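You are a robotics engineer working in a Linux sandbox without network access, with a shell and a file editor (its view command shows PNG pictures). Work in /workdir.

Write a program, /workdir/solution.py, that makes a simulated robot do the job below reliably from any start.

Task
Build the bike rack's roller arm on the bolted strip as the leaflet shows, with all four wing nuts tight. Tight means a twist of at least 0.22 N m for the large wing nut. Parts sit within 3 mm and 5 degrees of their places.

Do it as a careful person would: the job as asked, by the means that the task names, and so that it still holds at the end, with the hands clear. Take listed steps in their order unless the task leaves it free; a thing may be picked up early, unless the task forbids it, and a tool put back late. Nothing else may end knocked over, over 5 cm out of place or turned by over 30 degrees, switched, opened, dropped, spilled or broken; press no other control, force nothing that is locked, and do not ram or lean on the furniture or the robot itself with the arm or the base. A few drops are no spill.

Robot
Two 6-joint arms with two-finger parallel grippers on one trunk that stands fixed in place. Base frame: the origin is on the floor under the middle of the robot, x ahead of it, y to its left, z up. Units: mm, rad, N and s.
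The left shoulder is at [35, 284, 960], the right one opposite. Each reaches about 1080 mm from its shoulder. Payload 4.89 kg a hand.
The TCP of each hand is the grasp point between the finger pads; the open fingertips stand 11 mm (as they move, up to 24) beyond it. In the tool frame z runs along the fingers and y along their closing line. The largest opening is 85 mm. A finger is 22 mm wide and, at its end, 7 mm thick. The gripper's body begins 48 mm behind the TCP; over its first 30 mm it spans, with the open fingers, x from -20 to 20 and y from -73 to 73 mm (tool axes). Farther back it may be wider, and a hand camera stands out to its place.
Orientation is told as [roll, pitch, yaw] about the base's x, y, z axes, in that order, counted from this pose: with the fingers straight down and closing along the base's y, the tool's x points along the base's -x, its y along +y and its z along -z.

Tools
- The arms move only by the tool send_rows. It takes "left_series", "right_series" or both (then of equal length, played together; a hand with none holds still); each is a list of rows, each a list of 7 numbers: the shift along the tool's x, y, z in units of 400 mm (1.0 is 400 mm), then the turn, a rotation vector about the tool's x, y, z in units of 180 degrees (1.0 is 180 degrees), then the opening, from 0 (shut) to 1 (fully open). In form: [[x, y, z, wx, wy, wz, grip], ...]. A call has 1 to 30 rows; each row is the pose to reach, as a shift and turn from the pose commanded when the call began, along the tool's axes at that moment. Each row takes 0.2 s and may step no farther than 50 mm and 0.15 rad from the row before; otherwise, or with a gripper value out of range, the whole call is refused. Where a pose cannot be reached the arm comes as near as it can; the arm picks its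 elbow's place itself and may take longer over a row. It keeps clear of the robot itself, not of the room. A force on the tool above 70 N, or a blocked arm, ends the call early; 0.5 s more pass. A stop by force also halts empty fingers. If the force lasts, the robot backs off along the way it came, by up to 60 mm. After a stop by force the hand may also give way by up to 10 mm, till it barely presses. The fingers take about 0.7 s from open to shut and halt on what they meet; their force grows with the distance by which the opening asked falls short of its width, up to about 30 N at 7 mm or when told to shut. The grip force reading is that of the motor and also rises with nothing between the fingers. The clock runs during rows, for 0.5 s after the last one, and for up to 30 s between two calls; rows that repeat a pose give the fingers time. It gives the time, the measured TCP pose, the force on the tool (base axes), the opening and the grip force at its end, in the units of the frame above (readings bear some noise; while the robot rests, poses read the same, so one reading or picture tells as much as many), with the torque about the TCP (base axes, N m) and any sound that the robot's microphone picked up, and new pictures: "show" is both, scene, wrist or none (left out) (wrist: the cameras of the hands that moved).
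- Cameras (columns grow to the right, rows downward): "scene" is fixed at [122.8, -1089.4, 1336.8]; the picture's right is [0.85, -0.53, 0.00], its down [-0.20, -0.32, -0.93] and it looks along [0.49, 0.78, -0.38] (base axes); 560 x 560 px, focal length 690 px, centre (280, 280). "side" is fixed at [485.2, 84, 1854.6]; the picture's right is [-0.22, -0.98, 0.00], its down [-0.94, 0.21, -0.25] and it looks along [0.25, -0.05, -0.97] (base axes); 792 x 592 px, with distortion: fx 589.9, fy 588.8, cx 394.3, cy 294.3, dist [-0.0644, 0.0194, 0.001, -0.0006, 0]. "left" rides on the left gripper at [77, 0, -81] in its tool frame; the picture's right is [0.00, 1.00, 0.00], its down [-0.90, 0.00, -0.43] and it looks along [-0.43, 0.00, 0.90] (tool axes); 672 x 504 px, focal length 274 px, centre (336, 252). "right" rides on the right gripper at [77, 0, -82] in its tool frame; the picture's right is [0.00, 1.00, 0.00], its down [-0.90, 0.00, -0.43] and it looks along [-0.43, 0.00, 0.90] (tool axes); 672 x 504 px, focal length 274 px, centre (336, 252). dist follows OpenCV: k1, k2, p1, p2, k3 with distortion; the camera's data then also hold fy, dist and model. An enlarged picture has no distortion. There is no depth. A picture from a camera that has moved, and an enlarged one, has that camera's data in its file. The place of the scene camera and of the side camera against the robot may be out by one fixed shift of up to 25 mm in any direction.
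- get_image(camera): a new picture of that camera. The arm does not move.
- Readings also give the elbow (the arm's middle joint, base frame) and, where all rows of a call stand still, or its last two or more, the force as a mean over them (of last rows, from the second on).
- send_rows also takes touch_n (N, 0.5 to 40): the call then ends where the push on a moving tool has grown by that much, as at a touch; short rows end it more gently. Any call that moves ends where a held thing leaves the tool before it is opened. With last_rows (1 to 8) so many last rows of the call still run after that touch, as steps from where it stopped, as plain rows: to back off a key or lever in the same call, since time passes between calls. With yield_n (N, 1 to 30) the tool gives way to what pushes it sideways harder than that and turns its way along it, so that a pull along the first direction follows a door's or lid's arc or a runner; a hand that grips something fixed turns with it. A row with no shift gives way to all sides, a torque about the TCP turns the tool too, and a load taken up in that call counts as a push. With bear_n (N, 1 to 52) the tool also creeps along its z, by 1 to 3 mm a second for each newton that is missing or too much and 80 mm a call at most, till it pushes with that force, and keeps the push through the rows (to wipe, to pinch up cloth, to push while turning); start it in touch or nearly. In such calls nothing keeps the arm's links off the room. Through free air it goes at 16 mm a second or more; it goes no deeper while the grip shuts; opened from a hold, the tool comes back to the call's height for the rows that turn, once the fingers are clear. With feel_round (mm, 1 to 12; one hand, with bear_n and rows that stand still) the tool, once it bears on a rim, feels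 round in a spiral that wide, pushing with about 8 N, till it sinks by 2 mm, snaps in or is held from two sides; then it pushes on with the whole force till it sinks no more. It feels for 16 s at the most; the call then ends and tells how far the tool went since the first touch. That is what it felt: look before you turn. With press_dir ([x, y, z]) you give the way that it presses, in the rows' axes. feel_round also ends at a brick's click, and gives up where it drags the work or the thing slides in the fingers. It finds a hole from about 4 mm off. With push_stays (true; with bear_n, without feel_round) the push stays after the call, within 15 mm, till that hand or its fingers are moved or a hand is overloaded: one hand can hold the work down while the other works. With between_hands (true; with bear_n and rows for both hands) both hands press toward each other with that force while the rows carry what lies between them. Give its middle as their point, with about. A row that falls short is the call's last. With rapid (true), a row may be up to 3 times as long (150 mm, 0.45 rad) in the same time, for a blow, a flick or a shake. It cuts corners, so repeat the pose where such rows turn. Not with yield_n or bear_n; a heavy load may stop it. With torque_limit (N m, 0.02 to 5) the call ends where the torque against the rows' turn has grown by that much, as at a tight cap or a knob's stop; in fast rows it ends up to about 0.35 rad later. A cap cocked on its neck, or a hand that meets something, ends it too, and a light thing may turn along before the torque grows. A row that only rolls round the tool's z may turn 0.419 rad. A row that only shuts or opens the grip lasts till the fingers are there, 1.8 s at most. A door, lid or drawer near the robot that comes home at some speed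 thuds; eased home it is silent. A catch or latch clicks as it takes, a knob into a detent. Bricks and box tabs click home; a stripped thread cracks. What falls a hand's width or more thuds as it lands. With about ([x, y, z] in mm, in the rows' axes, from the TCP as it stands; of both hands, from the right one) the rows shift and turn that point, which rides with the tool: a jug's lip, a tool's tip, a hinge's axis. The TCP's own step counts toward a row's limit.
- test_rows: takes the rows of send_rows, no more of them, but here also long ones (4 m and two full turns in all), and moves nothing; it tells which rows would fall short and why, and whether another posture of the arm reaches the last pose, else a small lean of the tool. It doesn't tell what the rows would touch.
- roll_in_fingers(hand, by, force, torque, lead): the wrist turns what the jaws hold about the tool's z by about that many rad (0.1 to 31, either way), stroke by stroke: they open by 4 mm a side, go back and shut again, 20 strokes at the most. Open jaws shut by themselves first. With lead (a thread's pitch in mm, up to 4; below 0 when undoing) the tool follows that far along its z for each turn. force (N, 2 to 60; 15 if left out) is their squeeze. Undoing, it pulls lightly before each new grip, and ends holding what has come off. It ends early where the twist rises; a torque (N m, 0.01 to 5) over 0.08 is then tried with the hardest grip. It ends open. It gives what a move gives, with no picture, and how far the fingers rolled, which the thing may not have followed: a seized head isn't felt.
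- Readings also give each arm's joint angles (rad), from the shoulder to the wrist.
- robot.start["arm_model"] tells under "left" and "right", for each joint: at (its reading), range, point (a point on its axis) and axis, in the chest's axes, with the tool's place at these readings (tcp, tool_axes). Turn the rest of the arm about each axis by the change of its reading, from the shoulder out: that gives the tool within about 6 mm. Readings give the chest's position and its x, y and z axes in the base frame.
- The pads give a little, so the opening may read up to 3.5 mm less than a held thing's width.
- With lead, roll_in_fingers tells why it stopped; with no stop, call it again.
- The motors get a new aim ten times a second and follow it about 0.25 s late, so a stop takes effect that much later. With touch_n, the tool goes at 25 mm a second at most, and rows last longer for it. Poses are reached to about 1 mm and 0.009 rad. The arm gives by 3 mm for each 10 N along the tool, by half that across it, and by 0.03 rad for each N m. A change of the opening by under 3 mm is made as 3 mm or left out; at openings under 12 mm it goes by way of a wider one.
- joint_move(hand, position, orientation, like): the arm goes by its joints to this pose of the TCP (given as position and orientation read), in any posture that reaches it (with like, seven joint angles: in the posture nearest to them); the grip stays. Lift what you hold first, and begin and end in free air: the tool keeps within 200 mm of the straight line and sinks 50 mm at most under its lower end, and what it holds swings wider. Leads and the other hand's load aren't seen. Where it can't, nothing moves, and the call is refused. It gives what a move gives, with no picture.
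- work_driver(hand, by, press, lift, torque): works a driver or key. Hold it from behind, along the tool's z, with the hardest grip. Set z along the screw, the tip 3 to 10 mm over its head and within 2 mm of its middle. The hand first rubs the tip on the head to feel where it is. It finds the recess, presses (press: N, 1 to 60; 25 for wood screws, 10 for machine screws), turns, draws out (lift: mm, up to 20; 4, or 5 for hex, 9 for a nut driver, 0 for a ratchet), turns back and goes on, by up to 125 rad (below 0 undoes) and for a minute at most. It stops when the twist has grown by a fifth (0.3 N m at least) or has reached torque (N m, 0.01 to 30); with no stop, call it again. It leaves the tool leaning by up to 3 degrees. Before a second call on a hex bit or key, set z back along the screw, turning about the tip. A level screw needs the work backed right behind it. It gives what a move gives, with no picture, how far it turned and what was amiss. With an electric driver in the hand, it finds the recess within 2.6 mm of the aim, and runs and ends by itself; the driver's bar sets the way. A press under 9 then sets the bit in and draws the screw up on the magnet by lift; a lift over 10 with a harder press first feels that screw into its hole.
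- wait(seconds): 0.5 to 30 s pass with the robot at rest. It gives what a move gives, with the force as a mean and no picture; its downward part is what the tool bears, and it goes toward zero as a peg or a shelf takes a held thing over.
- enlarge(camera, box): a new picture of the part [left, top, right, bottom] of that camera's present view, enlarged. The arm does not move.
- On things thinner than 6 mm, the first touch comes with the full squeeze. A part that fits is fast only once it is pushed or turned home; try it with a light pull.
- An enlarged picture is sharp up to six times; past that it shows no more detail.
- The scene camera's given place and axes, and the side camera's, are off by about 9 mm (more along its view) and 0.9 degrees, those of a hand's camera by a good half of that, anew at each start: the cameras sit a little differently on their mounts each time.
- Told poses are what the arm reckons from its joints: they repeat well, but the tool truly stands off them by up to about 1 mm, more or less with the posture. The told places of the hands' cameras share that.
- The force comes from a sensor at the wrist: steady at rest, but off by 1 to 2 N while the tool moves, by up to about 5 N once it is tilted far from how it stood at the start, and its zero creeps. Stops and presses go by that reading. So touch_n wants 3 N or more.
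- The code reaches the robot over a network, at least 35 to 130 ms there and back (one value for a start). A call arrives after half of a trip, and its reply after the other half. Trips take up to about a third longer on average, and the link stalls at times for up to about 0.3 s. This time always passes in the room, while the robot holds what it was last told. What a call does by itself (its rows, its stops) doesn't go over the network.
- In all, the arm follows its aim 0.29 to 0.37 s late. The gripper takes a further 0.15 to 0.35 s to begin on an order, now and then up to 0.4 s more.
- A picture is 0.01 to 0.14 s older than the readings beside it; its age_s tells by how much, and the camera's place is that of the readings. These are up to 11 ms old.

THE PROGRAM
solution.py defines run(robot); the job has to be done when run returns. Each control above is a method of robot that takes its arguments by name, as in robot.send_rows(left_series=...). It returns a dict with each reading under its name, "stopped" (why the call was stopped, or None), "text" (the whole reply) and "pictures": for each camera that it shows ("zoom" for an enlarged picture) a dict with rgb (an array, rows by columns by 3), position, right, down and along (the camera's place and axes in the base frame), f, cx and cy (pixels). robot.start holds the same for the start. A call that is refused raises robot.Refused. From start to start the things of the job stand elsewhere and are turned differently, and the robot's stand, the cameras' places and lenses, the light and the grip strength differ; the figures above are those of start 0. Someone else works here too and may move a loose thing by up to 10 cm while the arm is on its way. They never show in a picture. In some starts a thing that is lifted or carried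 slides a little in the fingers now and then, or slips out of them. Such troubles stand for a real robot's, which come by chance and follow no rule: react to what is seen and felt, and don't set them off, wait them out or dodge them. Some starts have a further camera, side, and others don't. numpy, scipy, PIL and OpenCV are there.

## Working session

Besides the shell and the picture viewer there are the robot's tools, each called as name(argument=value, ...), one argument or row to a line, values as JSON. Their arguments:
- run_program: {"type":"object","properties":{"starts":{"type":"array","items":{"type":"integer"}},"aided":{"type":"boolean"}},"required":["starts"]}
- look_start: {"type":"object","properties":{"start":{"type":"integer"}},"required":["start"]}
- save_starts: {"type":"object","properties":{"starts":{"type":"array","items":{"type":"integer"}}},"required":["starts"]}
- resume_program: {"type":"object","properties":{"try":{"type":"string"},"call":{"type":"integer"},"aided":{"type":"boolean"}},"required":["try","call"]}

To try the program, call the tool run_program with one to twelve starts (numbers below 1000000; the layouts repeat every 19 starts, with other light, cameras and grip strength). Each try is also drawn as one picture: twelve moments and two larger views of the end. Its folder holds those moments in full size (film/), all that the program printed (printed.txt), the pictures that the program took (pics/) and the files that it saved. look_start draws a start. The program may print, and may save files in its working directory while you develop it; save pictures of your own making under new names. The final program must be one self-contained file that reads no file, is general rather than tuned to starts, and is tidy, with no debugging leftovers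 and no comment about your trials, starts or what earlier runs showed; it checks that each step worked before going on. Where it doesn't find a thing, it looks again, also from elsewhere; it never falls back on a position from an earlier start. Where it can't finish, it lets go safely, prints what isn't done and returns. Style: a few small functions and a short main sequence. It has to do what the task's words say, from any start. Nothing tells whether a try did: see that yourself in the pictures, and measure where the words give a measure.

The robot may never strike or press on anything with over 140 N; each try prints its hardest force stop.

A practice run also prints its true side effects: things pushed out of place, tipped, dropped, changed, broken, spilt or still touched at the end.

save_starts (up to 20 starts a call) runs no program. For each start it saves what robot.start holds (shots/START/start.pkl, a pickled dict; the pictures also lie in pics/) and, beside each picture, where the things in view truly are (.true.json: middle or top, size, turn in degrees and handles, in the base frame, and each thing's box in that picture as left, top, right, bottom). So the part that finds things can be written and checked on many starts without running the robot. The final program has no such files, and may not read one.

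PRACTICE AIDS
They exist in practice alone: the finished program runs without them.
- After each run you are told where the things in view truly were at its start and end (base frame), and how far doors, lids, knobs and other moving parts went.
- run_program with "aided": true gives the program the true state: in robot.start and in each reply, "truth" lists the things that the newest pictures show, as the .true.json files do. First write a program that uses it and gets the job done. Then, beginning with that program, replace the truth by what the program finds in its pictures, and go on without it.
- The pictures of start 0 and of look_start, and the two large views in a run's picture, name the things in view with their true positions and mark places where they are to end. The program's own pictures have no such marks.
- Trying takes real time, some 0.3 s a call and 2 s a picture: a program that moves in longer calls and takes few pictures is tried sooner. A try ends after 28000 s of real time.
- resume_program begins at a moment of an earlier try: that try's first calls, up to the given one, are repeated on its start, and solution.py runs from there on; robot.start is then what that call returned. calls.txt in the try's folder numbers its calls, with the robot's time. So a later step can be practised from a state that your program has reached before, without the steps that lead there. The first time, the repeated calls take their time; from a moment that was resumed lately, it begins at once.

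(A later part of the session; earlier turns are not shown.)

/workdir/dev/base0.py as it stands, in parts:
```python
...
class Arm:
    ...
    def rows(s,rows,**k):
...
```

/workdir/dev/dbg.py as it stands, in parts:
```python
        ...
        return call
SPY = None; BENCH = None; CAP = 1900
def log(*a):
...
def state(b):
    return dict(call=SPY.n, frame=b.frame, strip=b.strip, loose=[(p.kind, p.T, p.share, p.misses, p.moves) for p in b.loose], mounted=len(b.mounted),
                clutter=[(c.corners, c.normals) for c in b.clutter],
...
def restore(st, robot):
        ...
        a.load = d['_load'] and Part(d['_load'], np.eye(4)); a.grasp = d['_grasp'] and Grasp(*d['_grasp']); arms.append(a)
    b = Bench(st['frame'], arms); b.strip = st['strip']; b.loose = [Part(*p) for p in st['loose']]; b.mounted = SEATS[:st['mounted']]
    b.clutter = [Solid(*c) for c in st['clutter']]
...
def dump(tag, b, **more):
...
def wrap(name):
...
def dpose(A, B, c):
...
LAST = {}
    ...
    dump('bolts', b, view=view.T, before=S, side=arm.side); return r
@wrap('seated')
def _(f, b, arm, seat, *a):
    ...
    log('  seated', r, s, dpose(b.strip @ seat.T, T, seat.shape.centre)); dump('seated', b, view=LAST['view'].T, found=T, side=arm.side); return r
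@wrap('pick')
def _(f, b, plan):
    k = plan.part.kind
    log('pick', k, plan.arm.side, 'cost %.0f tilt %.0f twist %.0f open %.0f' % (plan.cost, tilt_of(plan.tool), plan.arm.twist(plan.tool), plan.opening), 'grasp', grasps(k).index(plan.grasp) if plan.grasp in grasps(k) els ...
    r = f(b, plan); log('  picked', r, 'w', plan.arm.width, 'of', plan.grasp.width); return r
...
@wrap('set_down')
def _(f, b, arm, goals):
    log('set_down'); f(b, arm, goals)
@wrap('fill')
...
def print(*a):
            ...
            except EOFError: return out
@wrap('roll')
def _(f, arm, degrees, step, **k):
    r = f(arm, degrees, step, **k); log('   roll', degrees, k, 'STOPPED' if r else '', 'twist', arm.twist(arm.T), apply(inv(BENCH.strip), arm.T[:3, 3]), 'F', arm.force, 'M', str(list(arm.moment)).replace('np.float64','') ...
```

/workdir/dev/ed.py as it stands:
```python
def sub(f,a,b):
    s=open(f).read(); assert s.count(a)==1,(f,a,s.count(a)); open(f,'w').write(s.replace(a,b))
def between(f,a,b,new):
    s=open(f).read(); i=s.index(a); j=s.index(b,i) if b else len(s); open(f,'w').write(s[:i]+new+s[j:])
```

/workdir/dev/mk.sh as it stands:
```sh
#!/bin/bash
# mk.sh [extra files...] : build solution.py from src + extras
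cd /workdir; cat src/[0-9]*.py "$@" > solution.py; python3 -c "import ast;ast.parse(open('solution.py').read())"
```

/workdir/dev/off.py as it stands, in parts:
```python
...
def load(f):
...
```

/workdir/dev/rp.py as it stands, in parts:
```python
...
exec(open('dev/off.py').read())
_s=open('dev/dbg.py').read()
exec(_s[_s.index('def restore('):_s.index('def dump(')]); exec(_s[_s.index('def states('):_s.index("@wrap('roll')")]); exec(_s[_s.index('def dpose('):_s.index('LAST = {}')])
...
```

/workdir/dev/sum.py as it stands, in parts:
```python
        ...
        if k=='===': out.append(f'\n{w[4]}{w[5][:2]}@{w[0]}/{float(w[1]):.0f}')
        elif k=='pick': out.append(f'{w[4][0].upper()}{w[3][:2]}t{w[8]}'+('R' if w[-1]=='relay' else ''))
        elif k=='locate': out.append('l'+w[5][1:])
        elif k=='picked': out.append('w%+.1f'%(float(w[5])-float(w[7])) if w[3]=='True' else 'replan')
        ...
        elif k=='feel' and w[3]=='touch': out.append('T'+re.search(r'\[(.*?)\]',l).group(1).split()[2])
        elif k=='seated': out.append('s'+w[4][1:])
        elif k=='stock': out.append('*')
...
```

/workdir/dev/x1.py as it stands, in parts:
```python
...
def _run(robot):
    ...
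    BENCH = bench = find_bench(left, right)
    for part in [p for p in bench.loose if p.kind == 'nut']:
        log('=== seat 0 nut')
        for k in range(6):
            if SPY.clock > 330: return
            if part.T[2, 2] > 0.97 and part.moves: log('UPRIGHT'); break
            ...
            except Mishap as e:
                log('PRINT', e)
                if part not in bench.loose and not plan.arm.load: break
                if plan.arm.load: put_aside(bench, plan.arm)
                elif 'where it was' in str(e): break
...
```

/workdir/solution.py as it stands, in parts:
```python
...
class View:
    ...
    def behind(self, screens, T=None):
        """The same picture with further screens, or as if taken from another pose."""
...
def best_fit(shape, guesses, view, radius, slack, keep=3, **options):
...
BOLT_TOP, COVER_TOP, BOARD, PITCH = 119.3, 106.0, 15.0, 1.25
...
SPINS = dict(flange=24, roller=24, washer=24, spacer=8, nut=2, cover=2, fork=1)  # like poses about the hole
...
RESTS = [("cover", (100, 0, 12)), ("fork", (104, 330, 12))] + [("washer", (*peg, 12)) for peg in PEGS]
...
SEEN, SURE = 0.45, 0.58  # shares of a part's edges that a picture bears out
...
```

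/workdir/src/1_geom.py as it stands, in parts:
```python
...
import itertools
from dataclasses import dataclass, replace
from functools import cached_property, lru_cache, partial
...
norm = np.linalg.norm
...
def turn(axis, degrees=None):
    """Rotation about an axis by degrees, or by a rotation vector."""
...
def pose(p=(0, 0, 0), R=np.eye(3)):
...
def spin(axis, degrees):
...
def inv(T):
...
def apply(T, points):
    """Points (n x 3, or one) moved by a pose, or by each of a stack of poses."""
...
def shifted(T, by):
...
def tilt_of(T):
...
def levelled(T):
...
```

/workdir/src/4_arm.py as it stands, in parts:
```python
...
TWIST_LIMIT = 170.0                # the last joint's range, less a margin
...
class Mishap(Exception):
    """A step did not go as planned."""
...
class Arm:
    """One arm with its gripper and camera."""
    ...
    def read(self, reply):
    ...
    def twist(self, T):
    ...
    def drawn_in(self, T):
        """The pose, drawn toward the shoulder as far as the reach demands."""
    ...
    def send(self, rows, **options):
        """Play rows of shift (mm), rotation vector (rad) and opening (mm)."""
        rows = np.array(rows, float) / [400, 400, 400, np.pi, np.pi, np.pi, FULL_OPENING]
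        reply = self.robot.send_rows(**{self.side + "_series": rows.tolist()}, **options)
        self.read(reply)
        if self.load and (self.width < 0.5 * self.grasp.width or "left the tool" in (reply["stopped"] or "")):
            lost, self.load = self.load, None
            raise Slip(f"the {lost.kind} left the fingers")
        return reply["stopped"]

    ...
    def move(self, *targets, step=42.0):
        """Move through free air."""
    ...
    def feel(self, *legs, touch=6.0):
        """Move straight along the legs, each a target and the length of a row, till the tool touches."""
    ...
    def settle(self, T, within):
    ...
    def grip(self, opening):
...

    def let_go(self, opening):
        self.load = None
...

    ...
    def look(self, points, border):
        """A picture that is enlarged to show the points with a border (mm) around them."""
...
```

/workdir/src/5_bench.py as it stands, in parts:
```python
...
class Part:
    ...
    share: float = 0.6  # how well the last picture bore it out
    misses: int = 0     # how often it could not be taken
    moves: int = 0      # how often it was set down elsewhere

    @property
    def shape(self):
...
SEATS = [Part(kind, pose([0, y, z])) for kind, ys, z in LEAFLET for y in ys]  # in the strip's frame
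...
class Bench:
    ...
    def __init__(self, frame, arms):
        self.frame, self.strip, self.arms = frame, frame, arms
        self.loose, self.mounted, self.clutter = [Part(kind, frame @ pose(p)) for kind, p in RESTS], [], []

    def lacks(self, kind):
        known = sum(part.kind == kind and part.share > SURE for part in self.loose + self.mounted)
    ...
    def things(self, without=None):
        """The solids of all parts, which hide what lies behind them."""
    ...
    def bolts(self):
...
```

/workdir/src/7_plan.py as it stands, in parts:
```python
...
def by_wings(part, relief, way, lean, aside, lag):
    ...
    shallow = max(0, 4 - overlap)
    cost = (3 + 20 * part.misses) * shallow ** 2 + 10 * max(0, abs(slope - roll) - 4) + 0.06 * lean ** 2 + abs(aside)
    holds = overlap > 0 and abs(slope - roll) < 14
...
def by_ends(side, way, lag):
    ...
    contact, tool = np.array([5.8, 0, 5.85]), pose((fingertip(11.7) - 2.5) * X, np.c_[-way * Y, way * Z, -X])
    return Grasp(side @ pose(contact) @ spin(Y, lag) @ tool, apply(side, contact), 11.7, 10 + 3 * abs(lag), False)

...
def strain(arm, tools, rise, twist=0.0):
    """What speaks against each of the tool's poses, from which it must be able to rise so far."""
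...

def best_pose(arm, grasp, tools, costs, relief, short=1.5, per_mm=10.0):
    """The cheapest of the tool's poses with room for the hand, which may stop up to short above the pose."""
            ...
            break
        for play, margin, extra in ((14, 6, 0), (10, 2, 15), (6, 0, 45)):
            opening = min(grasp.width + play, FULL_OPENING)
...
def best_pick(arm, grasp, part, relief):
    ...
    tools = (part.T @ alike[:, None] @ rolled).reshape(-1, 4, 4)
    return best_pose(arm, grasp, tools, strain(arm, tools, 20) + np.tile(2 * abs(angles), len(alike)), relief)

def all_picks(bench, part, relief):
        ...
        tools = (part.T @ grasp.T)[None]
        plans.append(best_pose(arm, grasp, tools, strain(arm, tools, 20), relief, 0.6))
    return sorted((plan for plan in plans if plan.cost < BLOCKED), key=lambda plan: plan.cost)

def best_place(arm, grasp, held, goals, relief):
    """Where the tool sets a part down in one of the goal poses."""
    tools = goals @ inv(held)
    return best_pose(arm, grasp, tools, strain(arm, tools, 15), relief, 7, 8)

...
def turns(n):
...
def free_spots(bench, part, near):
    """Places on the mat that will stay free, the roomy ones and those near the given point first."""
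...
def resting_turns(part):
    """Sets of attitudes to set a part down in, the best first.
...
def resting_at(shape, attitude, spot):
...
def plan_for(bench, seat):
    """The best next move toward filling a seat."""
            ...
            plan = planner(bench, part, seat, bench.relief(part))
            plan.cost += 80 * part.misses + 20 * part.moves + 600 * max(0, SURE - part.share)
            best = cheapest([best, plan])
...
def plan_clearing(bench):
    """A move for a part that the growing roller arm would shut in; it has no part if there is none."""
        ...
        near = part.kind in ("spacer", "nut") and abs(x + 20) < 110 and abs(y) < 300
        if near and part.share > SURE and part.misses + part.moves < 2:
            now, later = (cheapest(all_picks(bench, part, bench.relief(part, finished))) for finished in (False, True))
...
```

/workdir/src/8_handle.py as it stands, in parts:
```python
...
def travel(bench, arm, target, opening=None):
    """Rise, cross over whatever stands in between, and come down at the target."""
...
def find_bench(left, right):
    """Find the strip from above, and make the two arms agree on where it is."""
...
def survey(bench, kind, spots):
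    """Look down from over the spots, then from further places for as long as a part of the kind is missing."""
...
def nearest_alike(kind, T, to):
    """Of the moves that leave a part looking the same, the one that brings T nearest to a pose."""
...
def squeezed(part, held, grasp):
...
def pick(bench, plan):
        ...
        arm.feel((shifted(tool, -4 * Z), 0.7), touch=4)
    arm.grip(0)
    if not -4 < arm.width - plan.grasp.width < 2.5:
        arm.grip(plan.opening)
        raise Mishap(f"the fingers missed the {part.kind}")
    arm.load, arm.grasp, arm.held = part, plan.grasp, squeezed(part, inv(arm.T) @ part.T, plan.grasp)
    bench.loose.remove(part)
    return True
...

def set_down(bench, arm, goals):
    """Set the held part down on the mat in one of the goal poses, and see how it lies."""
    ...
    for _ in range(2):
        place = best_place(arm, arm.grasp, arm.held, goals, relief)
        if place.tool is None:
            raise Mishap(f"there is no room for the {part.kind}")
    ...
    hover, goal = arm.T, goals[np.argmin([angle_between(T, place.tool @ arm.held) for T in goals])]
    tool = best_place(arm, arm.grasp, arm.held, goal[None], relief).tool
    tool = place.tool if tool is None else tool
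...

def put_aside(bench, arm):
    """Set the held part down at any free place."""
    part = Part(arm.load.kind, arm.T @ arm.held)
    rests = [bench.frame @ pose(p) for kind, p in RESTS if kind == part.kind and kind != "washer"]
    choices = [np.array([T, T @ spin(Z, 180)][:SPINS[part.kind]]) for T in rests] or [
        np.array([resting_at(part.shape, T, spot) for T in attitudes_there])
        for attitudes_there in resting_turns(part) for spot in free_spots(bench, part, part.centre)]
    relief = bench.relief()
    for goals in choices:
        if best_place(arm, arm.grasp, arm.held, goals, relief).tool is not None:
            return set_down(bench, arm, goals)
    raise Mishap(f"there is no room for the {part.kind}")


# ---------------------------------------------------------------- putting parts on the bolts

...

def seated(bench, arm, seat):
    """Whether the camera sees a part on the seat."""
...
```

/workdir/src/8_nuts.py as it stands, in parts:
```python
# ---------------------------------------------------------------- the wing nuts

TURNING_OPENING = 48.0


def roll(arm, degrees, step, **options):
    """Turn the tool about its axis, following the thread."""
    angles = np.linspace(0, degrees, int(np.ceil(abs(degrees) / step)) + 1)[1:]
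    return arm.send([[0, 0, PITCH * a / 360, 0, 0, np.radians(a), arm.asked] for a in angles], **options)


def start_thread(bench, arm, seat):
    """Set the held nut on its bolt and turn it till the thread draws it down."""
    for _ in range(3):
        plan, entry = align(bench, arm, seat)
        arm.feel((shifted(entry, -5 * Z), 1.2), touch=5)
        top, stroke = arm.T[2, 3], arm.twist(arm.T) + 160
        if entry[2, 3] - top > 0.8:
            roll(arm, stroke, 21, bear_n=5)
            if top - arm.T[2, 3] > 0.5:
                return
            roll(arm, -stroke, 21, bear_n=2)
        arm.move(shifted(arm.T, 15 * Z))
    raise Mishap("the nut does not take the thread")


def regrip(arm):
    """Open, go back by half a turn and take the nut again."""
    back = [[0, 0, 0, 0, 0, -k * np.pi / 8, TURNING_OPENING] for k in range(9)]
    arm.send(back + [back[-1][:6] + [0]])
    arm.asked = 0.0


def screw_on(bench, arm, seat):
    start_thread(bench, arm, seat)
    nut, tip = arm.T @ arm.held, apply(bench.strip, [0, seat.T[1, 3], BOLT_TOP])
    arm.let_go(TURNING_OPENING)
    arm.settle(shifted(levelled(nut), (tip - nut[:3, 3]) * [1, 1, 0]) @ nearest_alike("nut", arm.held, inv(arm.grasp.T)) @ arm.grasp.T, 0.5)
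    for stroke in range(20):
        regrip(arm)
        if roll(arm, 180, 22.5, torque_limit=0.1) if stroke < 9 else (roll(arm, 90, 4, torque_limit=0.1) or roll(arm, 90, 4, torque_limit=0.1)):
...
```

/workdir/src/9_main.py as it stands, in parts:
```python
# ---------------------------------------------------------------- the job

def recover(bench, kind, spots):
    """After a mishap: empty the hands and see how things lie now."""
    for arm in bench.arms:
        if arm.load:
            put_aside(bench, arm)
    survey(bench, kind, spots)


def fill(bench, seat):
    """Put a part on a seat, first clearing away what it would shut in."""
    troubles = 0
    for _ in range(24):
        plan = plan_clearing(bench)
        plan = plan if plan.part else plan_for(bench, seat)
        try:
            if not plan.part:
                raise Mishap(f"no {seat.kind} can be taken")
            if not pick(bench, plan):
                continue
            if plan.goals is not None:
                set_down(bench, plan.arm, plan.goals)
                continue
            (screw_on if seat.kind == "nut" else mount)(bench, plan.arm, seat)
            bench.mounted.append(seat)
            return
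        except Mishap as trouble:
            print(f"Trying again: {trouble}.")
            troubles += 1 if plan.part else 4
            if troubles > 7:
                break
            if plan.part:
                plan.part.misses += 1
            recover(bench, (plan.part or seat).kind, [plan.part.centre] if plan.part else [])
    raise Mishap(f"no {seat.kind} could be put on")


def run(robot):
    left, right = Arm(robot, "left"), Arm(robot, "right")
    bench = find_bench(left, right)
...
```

```bash
cd /workdir && python3 - <<'EOF'
exec(open('dev/ed.py').read())
sub('src/1_geom.py','from dataclasses import dataclass, replace','from contextlib import suppress\nfrom dataclasses import dataclass, field, replace')
f='src/4_arm.py'
sub(f,'''        reply = self.robot.send_rows(**{self.side + "_series": rows.tolist()}, **options)
''','''        try:
            reply = self.robot.send_rows(**{self.side + "_series": rows.tolist()}, **options)
        except self.robot.Refused as refusal:
            raise Mishap(refusal) from None
''')
f='src/5_bench.py'
sub(f,'''    misses: int = 0     # how often it could not be taken
    moves: int = 0      # how often it was set down elsewhere
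''','''    moves: int = 0      # how often it was set down elsewhere
    misses: list = field(default_factory=list)  # the tool's poses in which taking it went wrong
''')
f='src/7_plan.py'
sub(f,'(3 + 20 * part.misses) * shallow','3 * shallow')
sub(f,'10 + 3 * abs(lag)','10 + 1.5 * abs(lag)')
sub(f,'(6, 0, 45)','(6, 0, 70)')
sub(f,'''def best_pose(''','''def doubts(part, tools):
    """What speaks against each of the tool's poses because one like it has missed the part."""
    return sum(100 * (abs(tools[:, :3, 1] @ T[:3, 1]) > 0.9) * (tools[:, :3, 2] @ T[:3, 2] > 0.85) for T in part.misses)


def best_pose(''')
sub(f,'''    return best_pose(arm, grasp, tools, strain(arm, tools, 20) + np.tile(2 * abs(angles), len(alike)), relief)''',
'''    costs = strain(arm, tools, 20) + doubts(part, tools) + np.tile(2 * abs(angles), len(alike))
    return best_pose(arm, grasp, tools, costs, relief)''')
sub(f,'strain(arm, tools, 20), relief, 0.6))','strain(arm, tools, 20) + doubts(part, tools), relief, 0.6))')
sub(f,'''def best_place(arm, grasp, held, goals, relief):
    """Where the tool sets a part down in one of the goal poses."""''','''def best_place(arm, grasp, held, goals, relief, short=7):
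    """Where the tool sets a part down in one of the goal poses, or lets it go up to short above."""''')
sub(f,'relief, 7, 8)','relief, short, 8)')
sub(f,'80 * part.misses +','20 * len(part.misses) +')
sub(f,'part.misses + part.moves < 2','len(part.misses) + part.moves < 2')
f='src/8_handle.py'
sub(f,'''        place = best_place(arm, arm.grasp, arm.held, goals, relief)
''','''        place = best_place(arm, arm.grasp, arm.held, goals, relief, short)
''')
sub(f,'def set_down(bench, arm, goals):','def set_down(bench, arm, goals, short=7):')
sub(f,'goal[None], relief).tool','goal[None], relief, short).tool')
between(f,'def put_aside','# ---------------------------------------------------------------- putting parts','''def put_aside(bench, arm):
    """Set the held part down where it lay at first, or else at any free place."""
    part, relief = Part(arm.load.kind, arm.T @ arm.held), bench.relief()
    rests = [bench.frame @ pose(p) for kind, p in RESTS if kind == part.kind and kind != "washer"]
    choices = [np.array([T, T @ spin(Z, 180)][:SPINS[part.kind]]) for T in rests] or [
        np.array([resting_at(part.shape, T, spot) for T in attitudes_there])
        for attitudes_there in resting_turns(part) + [turns(24) @ pose(R=part.T[:3, :3])]
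        for spot in free_spots(bench, part, part.centre)]
    for short, goals in itertools.product((7, 25), choices):
        if best_place(arm, arm.grasp, arm.held, goals, relief, short).tool is not None:
            return set_down(bench, arm, goals, short)
    raise Mishap(f"there is no room for the {part.kind}")


''')
between(f,'def seated(',None,'''def seen_on_bolt(bench, arm, seat, gaps):
    """Which of these heights over its seat the camera sees a part at, or None."""
    poses = [shifted(bench.strip @ seat.T, gap * Z) for gap in gaps]
    view = arm.look(np.vstack(apply(np.array(poses), seat.shape.points)), 10).behind(bench.things() + bench.bolts())
    yaws = dict(spacer=(0, 15, 30)).get(seat.kind, (0,))
    slack = [1, 1, 0.7, 0.5, 0.5, 8 if len(yaws) > 1 else 0.5]
    shares = [best_fit(seat.shape, [T @ spin(Z, a) for a in yaws], view, 3, slack, least=0.25)[1] for T in poses]
    return gaps[np.argmax(shares)] if max(shares) > 0.8 * SEEN else None


def gap_to_seat(bench, arm, seat):
    """How far over its seat the part that was let go has come to rest."""
    for rise in (0, 25, 25):
        if rise:
            arm.feel((arm.drawn_in(shifted(arm.T, rise * Z)), 5), touch=15)
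        for gaps in ([0], np.arange(4, BOLT_TOP - seat.T[2, 3], 2)):
            if (gap := seen_on_bolt(bench, arm, seat, gaps)) is not None:
                return gap
    raise Mishap(f"the {seat.kind} is not on its bolt")


def mount(bench, arm, seat):
    """Thread the held part on its bolts, lower it as far as the hand can go, and let it sink to its seat."""
    part, (plan, entry) = arm.load, align(bench, arm, seat)
    for _ in range(4):
        with suppress(Slip):
            if not lower(arm, plan.tool) and (entry - arm.T)[2, 3] < 7:
                arm.feel((shifted(entry, 15 * Z), 4), touch=15)
                plan, entry = align(bench, arm, seat)
                continue
        arm.let_go(plan.opening)
        gap = gap_to_seat(bench, arm, seat)
        if not gap:
            return
        arm.feel((shifted(entry, (seat.T[2, 3] + gap - BOLT_TOP) * Z), 3))
        arm.take(part)
    raise Mishap(f"the {seat.kind} does not go down its bolt")


''')
sub(f,'''    arm.grip(0)
    if not -4 < arm.width - plan.grasp.width < 2.5:
        arm.grip(plan.opening)
        raise Mishap(f"the fingers missed the {part.kind}")
    arm.load, arm.grasp, arm.held = part, plan.grasp, squeezed(part, inv(arm.T) @ part.T, plan.grasp)
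''','''    arm.grasp = plan.grasp
    arm.take(part)
    arm.held = squeezed(part, inv(arm.T) @ part.T, plan.grasp)
''')
sub('src/4_arm.py','''    def let_go(self, opening):''','''    def take(self, part):
        """Shut the fingers on a part; they must stop at the width of the grasp."""
        opening = self.asked
        self.grip(0)
        if not -4 < self.width - self.grasp.width < 2.5:
            self.grip(opening)
            raise Mishap(f"the fingers missed the {part.kind}")
        self.load = part

    def let_go(self, opening):''')
open('src/8_nuts.py','w').write('''# ---------------------------------------------------------------- the wing nuts

TIGHT = 0.35            # N m at the wrist, which includes the thread's friction
TURNING_OPENING = 48.0  # lets the wings pass
FREE_RUN = 1500.0       # degrees that a started nut surely turns before it meets its washer


def roll(arm, degrees, step, **options):
    """Turn about the tool's axis, or about the held nut's, and follow the thread."""
    angles = np.linspace(0, degrees, int(np.ceil(abs(degrees) / step)) + 1)[1:]
    centre = arm.held[:3, 3] if arm.load else np.zeros(3)
    return arm.send([[*(centre - turn(Z, a) @ centre + PITCH * a / 360 * Z), 0, 0, np.radians(a), arm.asked]
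                     for a in angles], **options)


def stroke_left(arm):
    return arm.twist(arm.T) + TWIST_LIMIT - 10


def start_thread(bench, arm, seat):
    """Set the held nut on its bolt and turn it till the thread draws it down."""
    for _ in range(3):
        entry = align(bench, arm, seat)[1]
        if tilt_of(arm.held) > 3.5:
            raise Mishap("the nut sits askew in the fingers")
        arm.feel((shifted(entry, -5 * Z), 1.2), touch=5)
        top, stroke = arm.T[2, 3], stroke_left(arm)
        if entry[2, 3] - top > 0.8:
            roll(arm, stroke, 21, bear_n=5)
            if top - arm.T[2, 3] > 0.5:
                return
            roll(arm, -stroke, 21, bear_n=2)
        arm.feel((shifted(arm.T, 15 * Z), 3), touch=15)
    raise Mishap("the nut does not take the thread")


def regrip(arm):
    """Take the nut on the bolt, first going back by half a turn if the wrist is at its end."""
    back = [[0, 0, 0, 0, 0, -k * np.pi / 8, TURNING_OPENING] for k in range(9)] * int(stroke_left(arm) < 10)
    if back or arm.asked:
        arm.send(back + [(back[-1][:6] if back else [0] * 6) + [0]])
        arm.asked = 0.0
    if not 13.5 < arm.width < 19.5:
        arm.grip(TURNING_OPENING)
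        raise Mishap("the nut is not on its bolt")


def tighten(arm, zero):
    """Turn the nut by small steps. Gives whether it got tight."""
    for _ in range(50):
        regrip(arm)
        roll(arm, np.clip(10 * (TIGHT - arm.moment[2] + zero), 1, 3), 3)
        if arm.moment[2] - zero > TIGHT:
            return True
    return False


def run_down(arm):
    """Turn a started nut stroke by stroke, slowly once it nears its washer, till it is tight."""
    zero, turned = arm.moment[2], 0.0
    while turned < 2.2 * FREE_RUN:
        regrip(arm)
        step, before = 22.5 if turned < FREE_RUN else 3.0, arm.twist(arm.T)
        stopped = roll(arm, min(stroke_left(arm), 30 * step), step, torque_limit=0.1)
        turned += max(before - arm.twist(arm.T), 30)
        if stopped and tighten(arm, zero):
            break
    arm.grip(TURNING_OPENING)


def screw_on(bench, arm, seat):
    start_thread(bench, arm, seat)
    nut, tip = arm.T @ arm.held, apply(bench.strip, [0, seat.T[1, 3], BOLT_TOP])
    upright = shifted(levelled(nut), (tip - nut[:3, 3]) * [1, 1, 0]) @ nearest_alike("nut", arm.held, inv(arm.grasp.T))
    arm.let_go(TURNING_OPENING)
    arm.settle(upright @ arm.grasp.T, 0.5)
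    run_down(arm)
    bench.screwed.append((arm, arm.T))


def try_nut(bench, arm, tool):
    """Go back to a nut that was screwed on and take up any slack. Gives whether it is tight."""
    travel(bench, arm, shifted(tool, 30 * Z), TURNING_OPENING)
    arm.feel((tool, 4))
    tight = tighten(arm, arm.moment[2])
    arm.grip(TURNING_OPENING)
    return tight


''')
sub('src/5_bench.py','''        self.loose, self.mounted, self.clutter = [Part(kind, frame @ pose(p)) for kind, p in RESTS], [], []
''','''        self.loose, self.mounted, self.clutter = [Part(kind, frame @ pose(p)) for kind, p in RESTS], [], []
        self.screwed = []  # for each nut on its bolt, the arm that turned it and the tool's last pose
''')
open('src/9_main.py','w').write('''# ---------------------------------------------------------------- the job

def empty_hands(bench):
    for arm, _ in itertools.product(bench.arms, range(3)):
        with suppress(Mishap):
            if arm.load:
                put_aside(bench, arm)


def carry_out(bench, plan, seat):
    """Make one planned move. Gives whether it filled the seat."""
    if not pick(bench, plan):
        return False
    if plan.goals is not None:
        set_down(bench, plan.arm, plan.goals)
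        return False
    (screw_on if seat.kind == "nut" else mount)(bench, plan.arm, seat)
    bench.mounted.append(seat)
    return True


def fill(bench, seat):
    """Put a part on a seat, first clearing away what it would shut in. After a mishap, look round and go on."""
    troubles = 0
    for _ in range(30):
        plan = plan_clearing(bench)
        plan = plan if plan.part else plan_for(bench, seat)
        try:
            if not plan.part:
                raise Mishap(f"no {seat.kind} can be taken")
            if carry_out(bench, plan, seat):
                return
        except Mishap as trouble:
            print(f"Trying again: {trouble}.")
            troubles += 1 if plan.part else 3
            if plan.part:
                plan.part.misses.append(plan.tool)
            empty_hands(bench)
            if troubles > 9 or any(arm.load for arm in bench.arms):
                break
            with suppress(Mishap):
                survey(bench, (plan.part or seat).kind, [plan.part.centre] if plan.part else [])
    raise Mishap(f"no {seat.kind} could be put on")


def clear_hands(bench):
    empty_hands(bench)
    for arm in sorted(bench.arms, key=lambda arm: -norm((arm.T - arm.home)[:3, 3])):
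        with suppress(Mishap):
            travel(bench, arm, arm.home)


def run(robot):
    try:
        bench = find_bench(Arm(robot, "left"), Arm(robot, "right"))
    except Mishap as trouble:
        print(f"Nothing is built: {trouble}.")
        return
    try:
        for seat in SEATS:
            fill(bench, seat)
        slack = sum(not try_nut(bench, arm, tool) for arm, tool in bench.screwed)
        print(f"Not done: {slack} wing nuts are not tight." if slack else "The roller arm is built and its wing nuts are tight.")
    except Mishap as trouble:
        missing = ", ".join(seat.kind for seat in SEATS[len(bench.mounted):])
        print(f"Not done: {trouble}. Still to do: {missing or 'checking the wing nuts'}.")
    clear_hands(bench)
''')
f='dev/dbg.py'
sub(f,"loose=[(p.kind, p.T, p.share, p.misses, p.moves) for p in b.loose], mounted=len(b.mounted),","loose=[(p.kind, p.T, p.share, p.moves, p.misses) for p in b.loose], mounted=len(b.mounted), screwed=[(a.side, T) for a, T in b.screwed],")
sub(f,"b.loose = [Part(*p) for p in st['loose']];","b.loose = [Part(*p[:4], p[4] or []) for p in st['loose']]; b.screwed = [(arms[s == 'right'], T) for s, T in st.get('screwed', [])];")
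between(f,"@wrap('seated')","@wrap('pick')","""@wrap('seen_on_bolt')
def _(f, b, arm, seat, gaps):
    r = f(b, arm, seat, gaps); T, s = LAST['fit']
    log('  seated', r, s, dpose(b.strip @ seat.T, T, seat.shape.centre)); dump('seated', b, view=LAST['view'].T, found=T, side=arm.side); return r
""")
sub(f,"""def _(f, b, arm, goals):
    log('set_down'); f(b, arm, goals)""","""def _(f, b, arm, *a):
    log('set_down'); f(b, arm, *a)""")
sub(f,"else 'pinch',","else 'pinch%.0f%s' % (plan.grasp.width, 'L' * int(plan.grasp.lands)),")
sub(f,'CAP = 1900','CAP = 2600')
between(f,"@wrap('roll')",None,"""@wrap('roll')
def _(f, arm, degrees, step, **k):
    r = f(arm, degrees, step, **k); log('   roll %.0f' % degrees, 'STOPPED' if r else '-', 'tw %.1f' % arm.twist(arm.T), apply(inv(BENCH.strip), arm.T[:3, 3]), 'F', arm.force, 'M', arm.moment[2], 'w', arm.width); return r
@wrap('tighten')
def _(f, arm, zero):
    t, n = arm.twist(arm.T), SPY.n; r = f(arm, zero); log('  tighten', r, 'by %.1f' % (t - arm.twist(arm.T)), 'calls', SPY.n - n, 'M', arm.moment[2], 'zero', zero); return r
@wrap('try_nut')
def _(f, b, arm, tool):
    log('=== seat 20 try', apply(inv(b.strip), tool[:3, 3])); dump('try', b); return f(b, arm, tool)
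@wrap('start_thread')
def _(f, b, arm, seat):
    try: f(b, arm, seat)
    finally: log('  started', 'held', arm.held[:3, 3], 'tilt', tilt_of(arm.held))
""")
EOF
sed -i 's/exec(_s\[_s.index(.def states(.):_s.index("@wrap(.roll.)")\])/exec(_s[_s.index("def states("):_s.index("@wrap(\x27roll\x27)")])/' dev/rp.py
OMP_NUM_THREADS=1 timeout 300 python3 dev/p4.py 016_start{11,13} && bash dev/mk.sh dev/dbg.py && python3 -m pyflakes solution.py 2>/dev/null | grep -v "redefinition of unused '_'" | head
```

```text
016_start11
   at [-148. -430.    9.] r-0 e-0 h87: r141/t0P w40 g0 roll0>t66 n24 
   at [-151. -267.    8.] r0 e2 h-175: r134/t0P w40 g0 roll-0>t64 n24 
   at [ 112. -310.    8.] r-0 e-1 h52: r145/t0P w40 g0 roll0>t67 n24 
   at [  10. -469.   -1.] r-21 e1 h-180: r217/t17Po6 w40 g2L roll17>t65 n24 
2s
016_start13
   at [-146. -358.    9.] r0 e-0 h139: r136/t0P w40 g0 roll-0>t66 n24 
   at [ -70. -362.    8.] r-18 e-1 h37: r191/t14P w40 g22L roll14>t67 n24 
   at [-153. -251.    8.] r-1 e1 h-121: r137/t0P w40 g0 roll-0>t65 n24 
   at [-196.  -82.   -0.] r0 e-62 h-172: l329/t50P w12 g28 roll50>t12 n90 r139/t0P w40 g0 roll0>t66 n24 
3s
```

```bash
cd /workdir && python3 - <<'EOF'
exec(open('dev/ed.py').read())
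sub('dev/x1.py',"                log('PRINT', e)\n","                log('PRINT', e)\n                if plan.part: part.misses.append(plan.tool)\n")
sub('dev/x1.py',"SPY.clock > 330","SPY.clock > 380")
sub('dev/x1.py',"[p for p in bench.loose if p.kind == 'nut']","sorted([p for p in bench.loose if p.kind == 'nut'], key=lambda p: p.centre[2])")
EOF
bash dev/mk.sh dev/dbg.py dev/x1.py
```

```text
(no output)
```

run_program(
  starts=[7,11,13,14,17],
)

```text
start 7: the program ran to its end; ended at 252 s after 105 calls; force stops 0; side effects: none; picture: runs/017_start7/film.png
truly, at the start (base frame, mm): tyre flange middle [693.0, 453.0, 753.0], turned -172.0 degrees; tyre flange middle [809.0, 374.0, 756.0], turned -73.0 degrees; oiled roller middle [876.0, 198.0, 782.0], turned 96.0 degrees; tyre flange middle [765.0, 289.0, 756.0], turned -46.0 degrees; tyre flange middle [676.0, 104.0, 756.0], turned -136.0 degrees; oiled roller middle [694.0, 222.0, 782.0], turned -145.0 degrees; short spacer middle [905.0, -245.0, 767.0], turned -90.0 degrees; short spacer middle [894.0, -370.0, 767.0], turned -113.0 degrees; short spacer middle [752.0, -313.0, 767.0], turned -88.0 degrees; short spacer middle [932.0, -307.0, 767.0], turned 52.0 degrees; tyre fork middle [892.0, 315.0, 771.0], turned -90.0 degrees; cover strip middle [920.0, -15.0, 771.0], turned -90.0 degrees; wide washer middle [820.0, -250.0, 765.0], turned -90.0 degrees; wide washer middle [820.0, -305.0, 765.0], turned -90.0 degrees; wide washer middle [820.0, -360.0, 765.0], turned -90.0 degrees; wide washer middle [820.0, -415.0, 765.0], turned -90.0 degrees
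truly, at the end (base frame, mm): tyre flange middle [693.0, 453.0, 753.0], turned -172.0 degrees; tyre flange middle [809.0, 374.0, 756.0], turned -73.0 degrees; oiled roller middle [876.0, 198.0, 782.0], turned 96.0 degrees; tyre flange middle [765.0, 289.0, 756.0], turned -46.0 degrees; tyre flange middle [676.0, 104.0, 756.0], turned -136.0 degrees; oiled roller middle [694.0, 222.0, 782.0], turned -145.0 degrees; short spacer middle [905.0, -245.0, 767.0], turned -90.0 degrees; short spacer middle [894.0, -370.0, 767.0], turned -113.0 degrees; short spacer middle [752.0, -313.0, 767.0], turned -88.0 degrees; short spacer middle [932.0, -307.0, 767.0], turned 52.0 degrees; tyre fork middle [892.0, 315.0, 771.0], turned -90.0 degrees; cover strip middle [920.0, -15.0, 771.0], turned -90.0 degrees; wide washer middle [820.0, -250.0, 765.0], turned -90.0 degrees; wide washer middle [820.0, -305.0, 765.0], turned -90.0 degrees; wide washer middle [820.0, -360.0, 765.0], turned -90.0 degrees; wide washer middle [820.0, -415.0, 765.0], turned -90.0 degrees

start 11: the program ran to its end; ended at 209 s after 91 calls; force stops 0; side effects: none; picture: runs/017_start11/film.png
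truly, at the start (base frame, mm): tyre flange middle [613.0, 221.0, 756.0], turned 168.0 degrees; tyre flange middle [730.0, 447.0, 756.0], turned -114.0 degrees; oiled roller middle [640.0, 87.0, 782.0], turned -87.0 degrees; tyre flange middle [603.0, 434.0, 756.0], turned -169.0 degrees; tyre flange middle [702.0, 338.0, 756.0], turned 145.0 degrees; oiled roller middle [792.0, 210.0, 782.0], turned 47.0 degrees; short spacer middle [652.0, -153.0, 767.0], turned -172.0 degrees; short spacer middle [701.0, -387.0, 767.0], turned 3.0 degrees; short spacer middle [828.0, -391.0, 767.0], turned 21.0 degrees; short spacer middle [837.0, -453.0, 767.0], turned 150.0 degrees; tyre fork middle [842.0, 315.0, 771.0], turned -90.0 degrees; cover strip middle [870.0, -15.0, 771.0], turned -90.0 degrees; wide washer middle [770.0, -250.0, 765.0], turned -90.0 degrees; wide washer middle [770.0, -305.0, 765.0], turned -90.0 degrees; wide washer middle [770.0, -360.0, 765.0], turned -90.0 degrees; wide washer middle [770.0, -415.0, 765.0], turned -90.0 degrees
truly, at the end (base frame, mm): tyre flange middle [613.0, 221.0, 756.0], turned 168.0 degrees; tyre flange middle [730.0, 450.0, 754.0], turned -112.0 degrees; oiled roller middle [640.0, 87.0, 782.0], turned -87.0 degrees; tyre flange middle [603.0, 434.0, 756.0], turned -169.0 degrees; tyre flange middle [702.0, 338.0, 756.0], turned 145.0 degrees; oiled roller middle [792.0, 210.0, 782.0], turned 47.0 degrees; short spacer middle [652.0, -153.0, 767.0], turned -172.0 degrees; short spacer middle [701.0, -387.0, 767.0], turned 3.0 degrees; short spacer middle [828.0, -391.0, 767.0], turned 21.0 degrees; short spacer middle [837.0, -453.0, 767.0], turned 150.0 degrees; tyre fork middle [842.0, 315.0, 771.0], turned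 -90.0 degrees; cover strip middle [870.0, -15.0, 771.0], turned -90.0 degrees; wide washer middle [770.0, -250.0, 765.0], turned -90.0 degrees; wide washer middle [770.0, -305.0, 765.0], turned -90.0 degrees; wide washer middle [770.0, -360.0, 765.0], turned -90.0 degrees; wide washer middle [770.0, -415.0, 765.0], turned -90.0 degrees

start 13: the program ran to its end; ended at 334 s after 138 calls; force stops 0; side effects: none; picture: runs/017_start13/film.png
truly, at the start (base frame, mm): tyre flange middle [561.0, 48.0, 756.0], turned 111.0 degrees; tyre flange middle [714.0, 289.0, 756.0], turned 75.0 degrees; oiled roller middle [659.0, 175.0, 782.0], turned 126.0 degrees; tyre flange middle [556.0, 321.0, 756.0], turned 33.0 degrees; tyre flange middle [533.0, 143.0, 755.0], turned -171.0 degrees; oiled roller middle [794.0, 182.0, 782.0], turned 4.0 degrees; short spacer middle [805.0, -245.0, 767.0], turned -90.0 degrees; short spacer middle [622.0, -293.0, 767.0], turned 178.0 degrees; short spacer middle [790.0, -343.0, 767.0], turned -76.0 degrees; short spacer middle [656.0, -456.0, 767.0], turned -77.0 degrees; tyre fork middle [792.0, 315.0, 771.0], turned -90.0 degrees; cover strip middle [820.0, -15.0, 771.0], turned -90.0 degrees; wide washer middle [720.0, -250.0, 765.0], turned -90.0 degrees; wide washer middle [720.0, -305.0, 765.0], turned -90.0 degrees; wide washer middle [720.0, -360.0, 765.0], turned -90.0 degrees; wide washer middle [720.0, -415.0, 765.0], turned -90.0 degrees
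truly, at the end (base frame, mm): tyre flange middle [561.0, 48.0, 756.0], turned 111.0 degrees; tyre flange middle [714.0, 289.0, 756.0], turned 75.0 degrees; oiled roller middle [659.0, 175.0, 782.0], turned 126.0 degrees; tyre flange middle [556.0, 321.0, 756.0], turned 33.0 degrees; tyre flange middle [530.0, 143.0, 754.0], turned -170.0 degrees; oiled roller middle [794.0, 182.0, 782.0], turned 4.0 degrees; short spacer middle [805.0, -245.0, 767.0], turned -90.0 degrees; short spacer middle [622.0, -293.0, 767.0], turned 178.0 degrees; short spacer middle [790.0, -343.0, 767.0], turned -76.0 degrees; short spacer middle [656.0, -456.0, 767.0], turned -77.0 degrees; tyre fork middle [792.0, 315.0, 771.0], turned -90.0 degrees; cover strip middle [820.0, -15.0, 771.0], turned -90.0 degrees; wide washer middle [720.0, -250.0, 765.0], turned -90.0 degrees; wide washer middle [720.0, -305.0, 765.0], turned -90.0 degrees; wide washer middle [720.0, -360.0, 765.0], turned -90.0 degrees; wide washer middle [720.0, -415.0, 765.0], turned -90.0 degrees

start 14: the program ran to its end; ended at 181 s after 80 calls; force stops 0; side effects: none; picture: runs/017_start14/film.png
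truly, at the start (base frame, mm): tyre flange middle [630.0, 303.0, 752.0], turned -70.0 degrees; tyre flange middle [724.0, 260.0, 756.0], turned -173.0 degrees; oiled roller middle [760.0, -86.0, 782.0], turned 53.0 degrees; tyre flange middle [654.0, -50.0, 756.0], turned 175.0 degrees; tyre flange middle [810.0, 131.0, 756.0], turned 89.0 degrees; oiled roller middle [717.0, 62.0, 782.0], turned -5.0 degrees; short spacer middle [968.0, -448.0, 763.0], turned -11.0 degrees; short spacer middle [800.0, -617.0, 767.0], turned -80.0 degrees; short spacer middle [905.0, -457.0, 767.0], turned -90.0 degrees; short spacer middle [869.0, -572.0, 767.0], turned -11.0 degrees; tyre fork middle [892.0, 165.0, 771.0], turned -90.0 degrees; cover strip middle [920.0, -165.0, 771.0], turned -90.0 degrees; wide washer middle [820.0, -400.0, 765.0], turned -90.0 degrees; wide washer middle [820.0, -455.0, 765.0], turned -90.0 degrees; wide washer middle [820.0, -510.0, 765.0], turned -90.0 degrees; wide washer middle [820.0, -565.0, 765.0], turned -90.0 degrees
truly, at the end (base frame, mm): tyre flange middle [630.0, 304.0, 752.0], turned -70.0 degrees; tyre flange middle [724.0, 260.0, 756.0], turned -173.0 degrees; oiled roller middle [760.0, -86.0, 782.0], turned 53.0 degrees; tyre flange middle [654.0, -50.0, 756.0], turned 175.0 degrees; tyre flange middle [810.0, 131.0, 756.0], turned 89.0 degrees; oiled roller middle [717.0, 62.0, 782.0], turned -5.0 degrees; short spacer middle [968.0, -448.0, 763.0], turned -11.0 degrees; short spacer middle [800.0, -617.0, 767.0], turned -80.0 degrees; short spacer middle [905.0, -457.0, 767.0], turned -90.0 degrees; short spacer middle [869.0, -572.0, 767.0], turned -11.0 degrees; tyre fork middle [892.0, 165.0, 771.0], turned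 -90.0 degrees; cover strip middle [920.0, -165.0, 771.0], turned -90.0 degrees; wide washer middle [820.0, -400.0, 765.0], turned -90.0 degrees; wide washer middle [820.0, -455.0, 765.0], turned -90.0 degrees; wide washer middle [820.0, -510.0, 765.0], turned -90.0 degrees; wide washer middle [820.0, -565.0, 765.0], turned -90.0 degrees

start 17: the program ran to its end; ended at 238 s after 99 calls; force stops 0; side effects: none; picture: runs/017_start17/film.png
truly, at the start (base frame, mm): tyre flange middle [869.0, 271.0, 756.0], turned -74.0 degrees; tyre flange middle [692.0, 223.0, 756.0], turned 44.0 degrees; oiled roller middle [692.0, 52.0, 782.0], turned -27.0 degrees; tyre flange middle [668.0, 145.0, 756.0], turned -169.0 degrees; tyre flange middle [653.0, -121.0, 756.0], turned -159.0 degrees; oiled roller middle [752.0, 17.0, 782.0], turned 99.0 degrees; short spacer middle [745.0, -380.0, 767.0], turned -4.0 degrees; short spacer middle [934.0, -523.0, 767.0], turned -26.0 degrees; short spacer middle [767.0, -538.0, 767.0], turned 103.0 degrees; short spacer middle [871.0, -490.0, 767.0], turned 63.0 degrees; tyre fork middle [892.0, 165.0, 771.0], turned -90.0 degrees; cover strip middle [920.0, -165.0, 771.0], turned -90.0 degrees; wide washer middle [820.0, -400.0, 765.0], turned -90.0 degrees; wide washer middle [820.0, -455.0, 765.0], turned -90.0 degrees; wide washer middle [820.0, -510.0, 765.0], turned -90.0 degrees; wide washer middle [820.0, -565.0, 765.0], turned -90.0 degrees
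truly, at the end (base frame, mm): tyre flange middle [869.0, 271.0, 756.0], turned -74.0 degrees; tyre flange middle [692.0, 223.0, 756.0], turned 44.0 degrees; oiled roller middle [693.0, 52.0, 782.0], turned -27.0 degrees; tyre flange middle [668.0, 145.0, 756.0], turned -169.0 degrees; tyre flange middle [654.0, -121.0, 756.0], turned -159.0 degrees; oiled roller middle [753.0, 17.0, 782.0], turned 99.0 degrees; short spacer middle [746.0, -380.0, 767.0], turned -4.0 degrees; short spacer middle [936.0, -522.0, 767.0], turned -26.0 degrees; short spacer middle [769.0, -538.0, 767.0], turned 103.0 degrees; short spacer middle [873.0, -490.0, 767.0], turned 63.0 degrees; tyre fork middle [892.0, 165.0, 771.0], turned -90.0 degrees; cover strip middle [921.0, -164.0, 771.0], turned -90.0 degrees; wide washer middle [822.0, -400.0, 765.0], turned -90.0 degrees; wide washer middle [822.0, -455.0, 765.0], turned -90.0 degrees; wide washer middle [822.0, -510.0, 765.0], turned -90.0 degrees; wide washer middle [822.0, -565.0, 765.0], turned -90.0 degrees
```

```bash
cd /workdir; sed -i "s/print('\\\\n'.join(x for x in s.split.*/print(s)/" dev/sum.py && python3 - <<'EOF'
exec(open('dev/ed.py').read())
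sub('dev/sum.py',"""('R' if w[-1]=='relay' else ''))""","""('R' if w[-1]=='relay' else '')+(w[14][5:] if 'pinch' in w[14] else ''))""")
sub('dev/sum.py',"""out.append('l'+w[5][1:])""","""out.append('l'+w[5][1:]+(w[-2]+w[-1] if w[3]=='nut' and w[4]!='7' else ''))
        elif k=='tighten': out.append(f'[{w[3][0]} {w[5]}deg M{w[9]}]')
        elif k=='roll' and w[4]=='STOPPED': out.append('stop')
        elif k in('NOPLAN','UPRIGHT','END'): out.append(k)""")
sub('dev/sum.py',"""out.append('s'+w[4][1:])""","""out.append('s'+w[4][1:]+('' if w[3]=='0' else '@'+w[3]))""")
EOF
python3 dev/sum.py runs/017_* | cut -c1-420
```

```text
runs/017_start11 * * 
0nu@14/19 Rnut16R40 l.69r-21e1 replan Rnut17R40L l.69r-21e1 l.75 T2.3 w+0.6 h.63 T4.6 l.72r0e89 UPRIGHT 
0nu@33/80 Rnut0R40 l.74r18e-0 replan Rnut14R40L l.74r18e-0 l.73 T2.2 w+0.2 h.55 T5.4 l.72r0e90 UPRIGHT 
0nu@53/121 Rnut0R40 l.80r-18e-0 replan Rnut14R40L l.79r-18e0 l.78 T2. w+0.2 h.70 T4.6 l.74r0e90 UPRIGHT 
0nu@69/157 Rnut0R40 l.78r-18e0 replan Rnut14R40L l.78r-18e-0 l.76 T2.5 w+0.2 h.68 T3.6 l.76r-0e90 UPRIGHT END
runs/017_start13 * * 
0nu@14/19 Lnut50R12 l.70r-2e-60 l.81 w-0.6 h.67 T5.4 l.81r18e2 Rnut14R40L l.76r18e1 l.73 T2.5 w+0.1 h.57 T4.2 l.68r-1e89 UPRIGHT 
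0nu@47/118 Lnut0R40 l.75r-17e-0 replan Rnut17R12 l.78r-18e1 l.80 w-0.6 h.58 T4.6 l.85r18e2 Rnut14R40L l.76r18e0 l.74 T2.7 w+0.1 h.62 T4.6 l.70r-0e89 UPRIGHT 
0nu@84/205 Rnut15R40L l.76r18e-0 l.71 w+0.1 h.43! <there is no room for the nut> h.60 l.72r-17e-0 Rnut13R40L l.73r-17e-0 l.72 T2.6 w+0.1 h.61 T5.1 l.72r0e90 UPRIGHT 
0nu@117/281 Rnut14R40L l.70r18e-0 replan Rnut14R40L l.72r18e-0 l.72 T2.5 w+0.1 h.62 T4.5 l.68r-0e90 UPRIGHT END
runs/017_start14 * * 
0nu@14/17 Rnut14R40L l.75r18e-1 l.74 T2.5 w+0.2 h.62 T4.8 l.75r0e90 UPRIGHT 
0nu@30/72 Rnut13R40L l.78r18e-0 l.75 T2.6 w+0.2 h.65 T4.2 l.74r0e90 UPRIGHT 
0nu@46/107 Rnut14R40L l.73r19e-0 l.76 T2.7 w+0.2 h.63 T4. l.73r0e90 UPRIGHT 
0nu@63/142 Rnut13R40L l.73r18e-0 l.73 w+0.2 h.66 T4.3 l.75r0e90 UPRIGHT END
runs/017_start17 * * 
0nu@14/18 Rnut45R12 l.69r0e-45 l.79 w-0.5 h.70 T6.2 l.81r-18e1 Rnut14R40L l.72r-18e0 l.70 T2.5 w+0.3 h.63 T5. l.66r-0e90 UPRIGHT 
0nu@44/106 Rnut15R40L l.74r-18e1 l.65 T2.5 w+0.3 h.60 T4.4 l.65r1e89 UPRIGHT 
0nu@59/144 Rnut14R40L l.75r-18e-0 replan Rnut18R40L l.70r-18e1 l.66 w+0.7 h.24 T5.3 l.61r-0e90 UPRIGHT 
0nu@78/188 Rnut12R40 l.73r-19e1 replan Rnut15R40L l.73r-17e1 l.70 T2.8 w+0.3 h.53 T5.2 l.67r-0e89 UPRIGHT END
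runs/017_start7 * * 
0nu@14/19 Rnut16R40L l.73r21e7 l.56 T2.4 w+0.5 <heard: thud> <the nut left the fingers> 
0nu@27/79 Rnut0R40 l.76r17e-0 replan Rnut13R40L l.76r18e-0 l.75 T2.2 w+0.2 h.61 T5.3 l.75r-0e90 UPRIGHT 
0nu@44/116 Rnut0R40 l.76r-18e1 replan Rnut14R40L l.73r-19e1 l.75 w+0.2 h.61 T5.1 l.75r-0e90 UPRIGHT 
0nu@66/169 Rnut0R40 l.80r17e-0 replan Rnut13R40L l.73r18e-0 l.79 w+0.5 h.52! <there is no room for the nut> h.68 l.72r-18e-0 Rnut14R40L l.72r-17e-0 l.73 T2.6 w+0.2 h.68 T4.3 l.72r-0e90 UPRIGHT END
```

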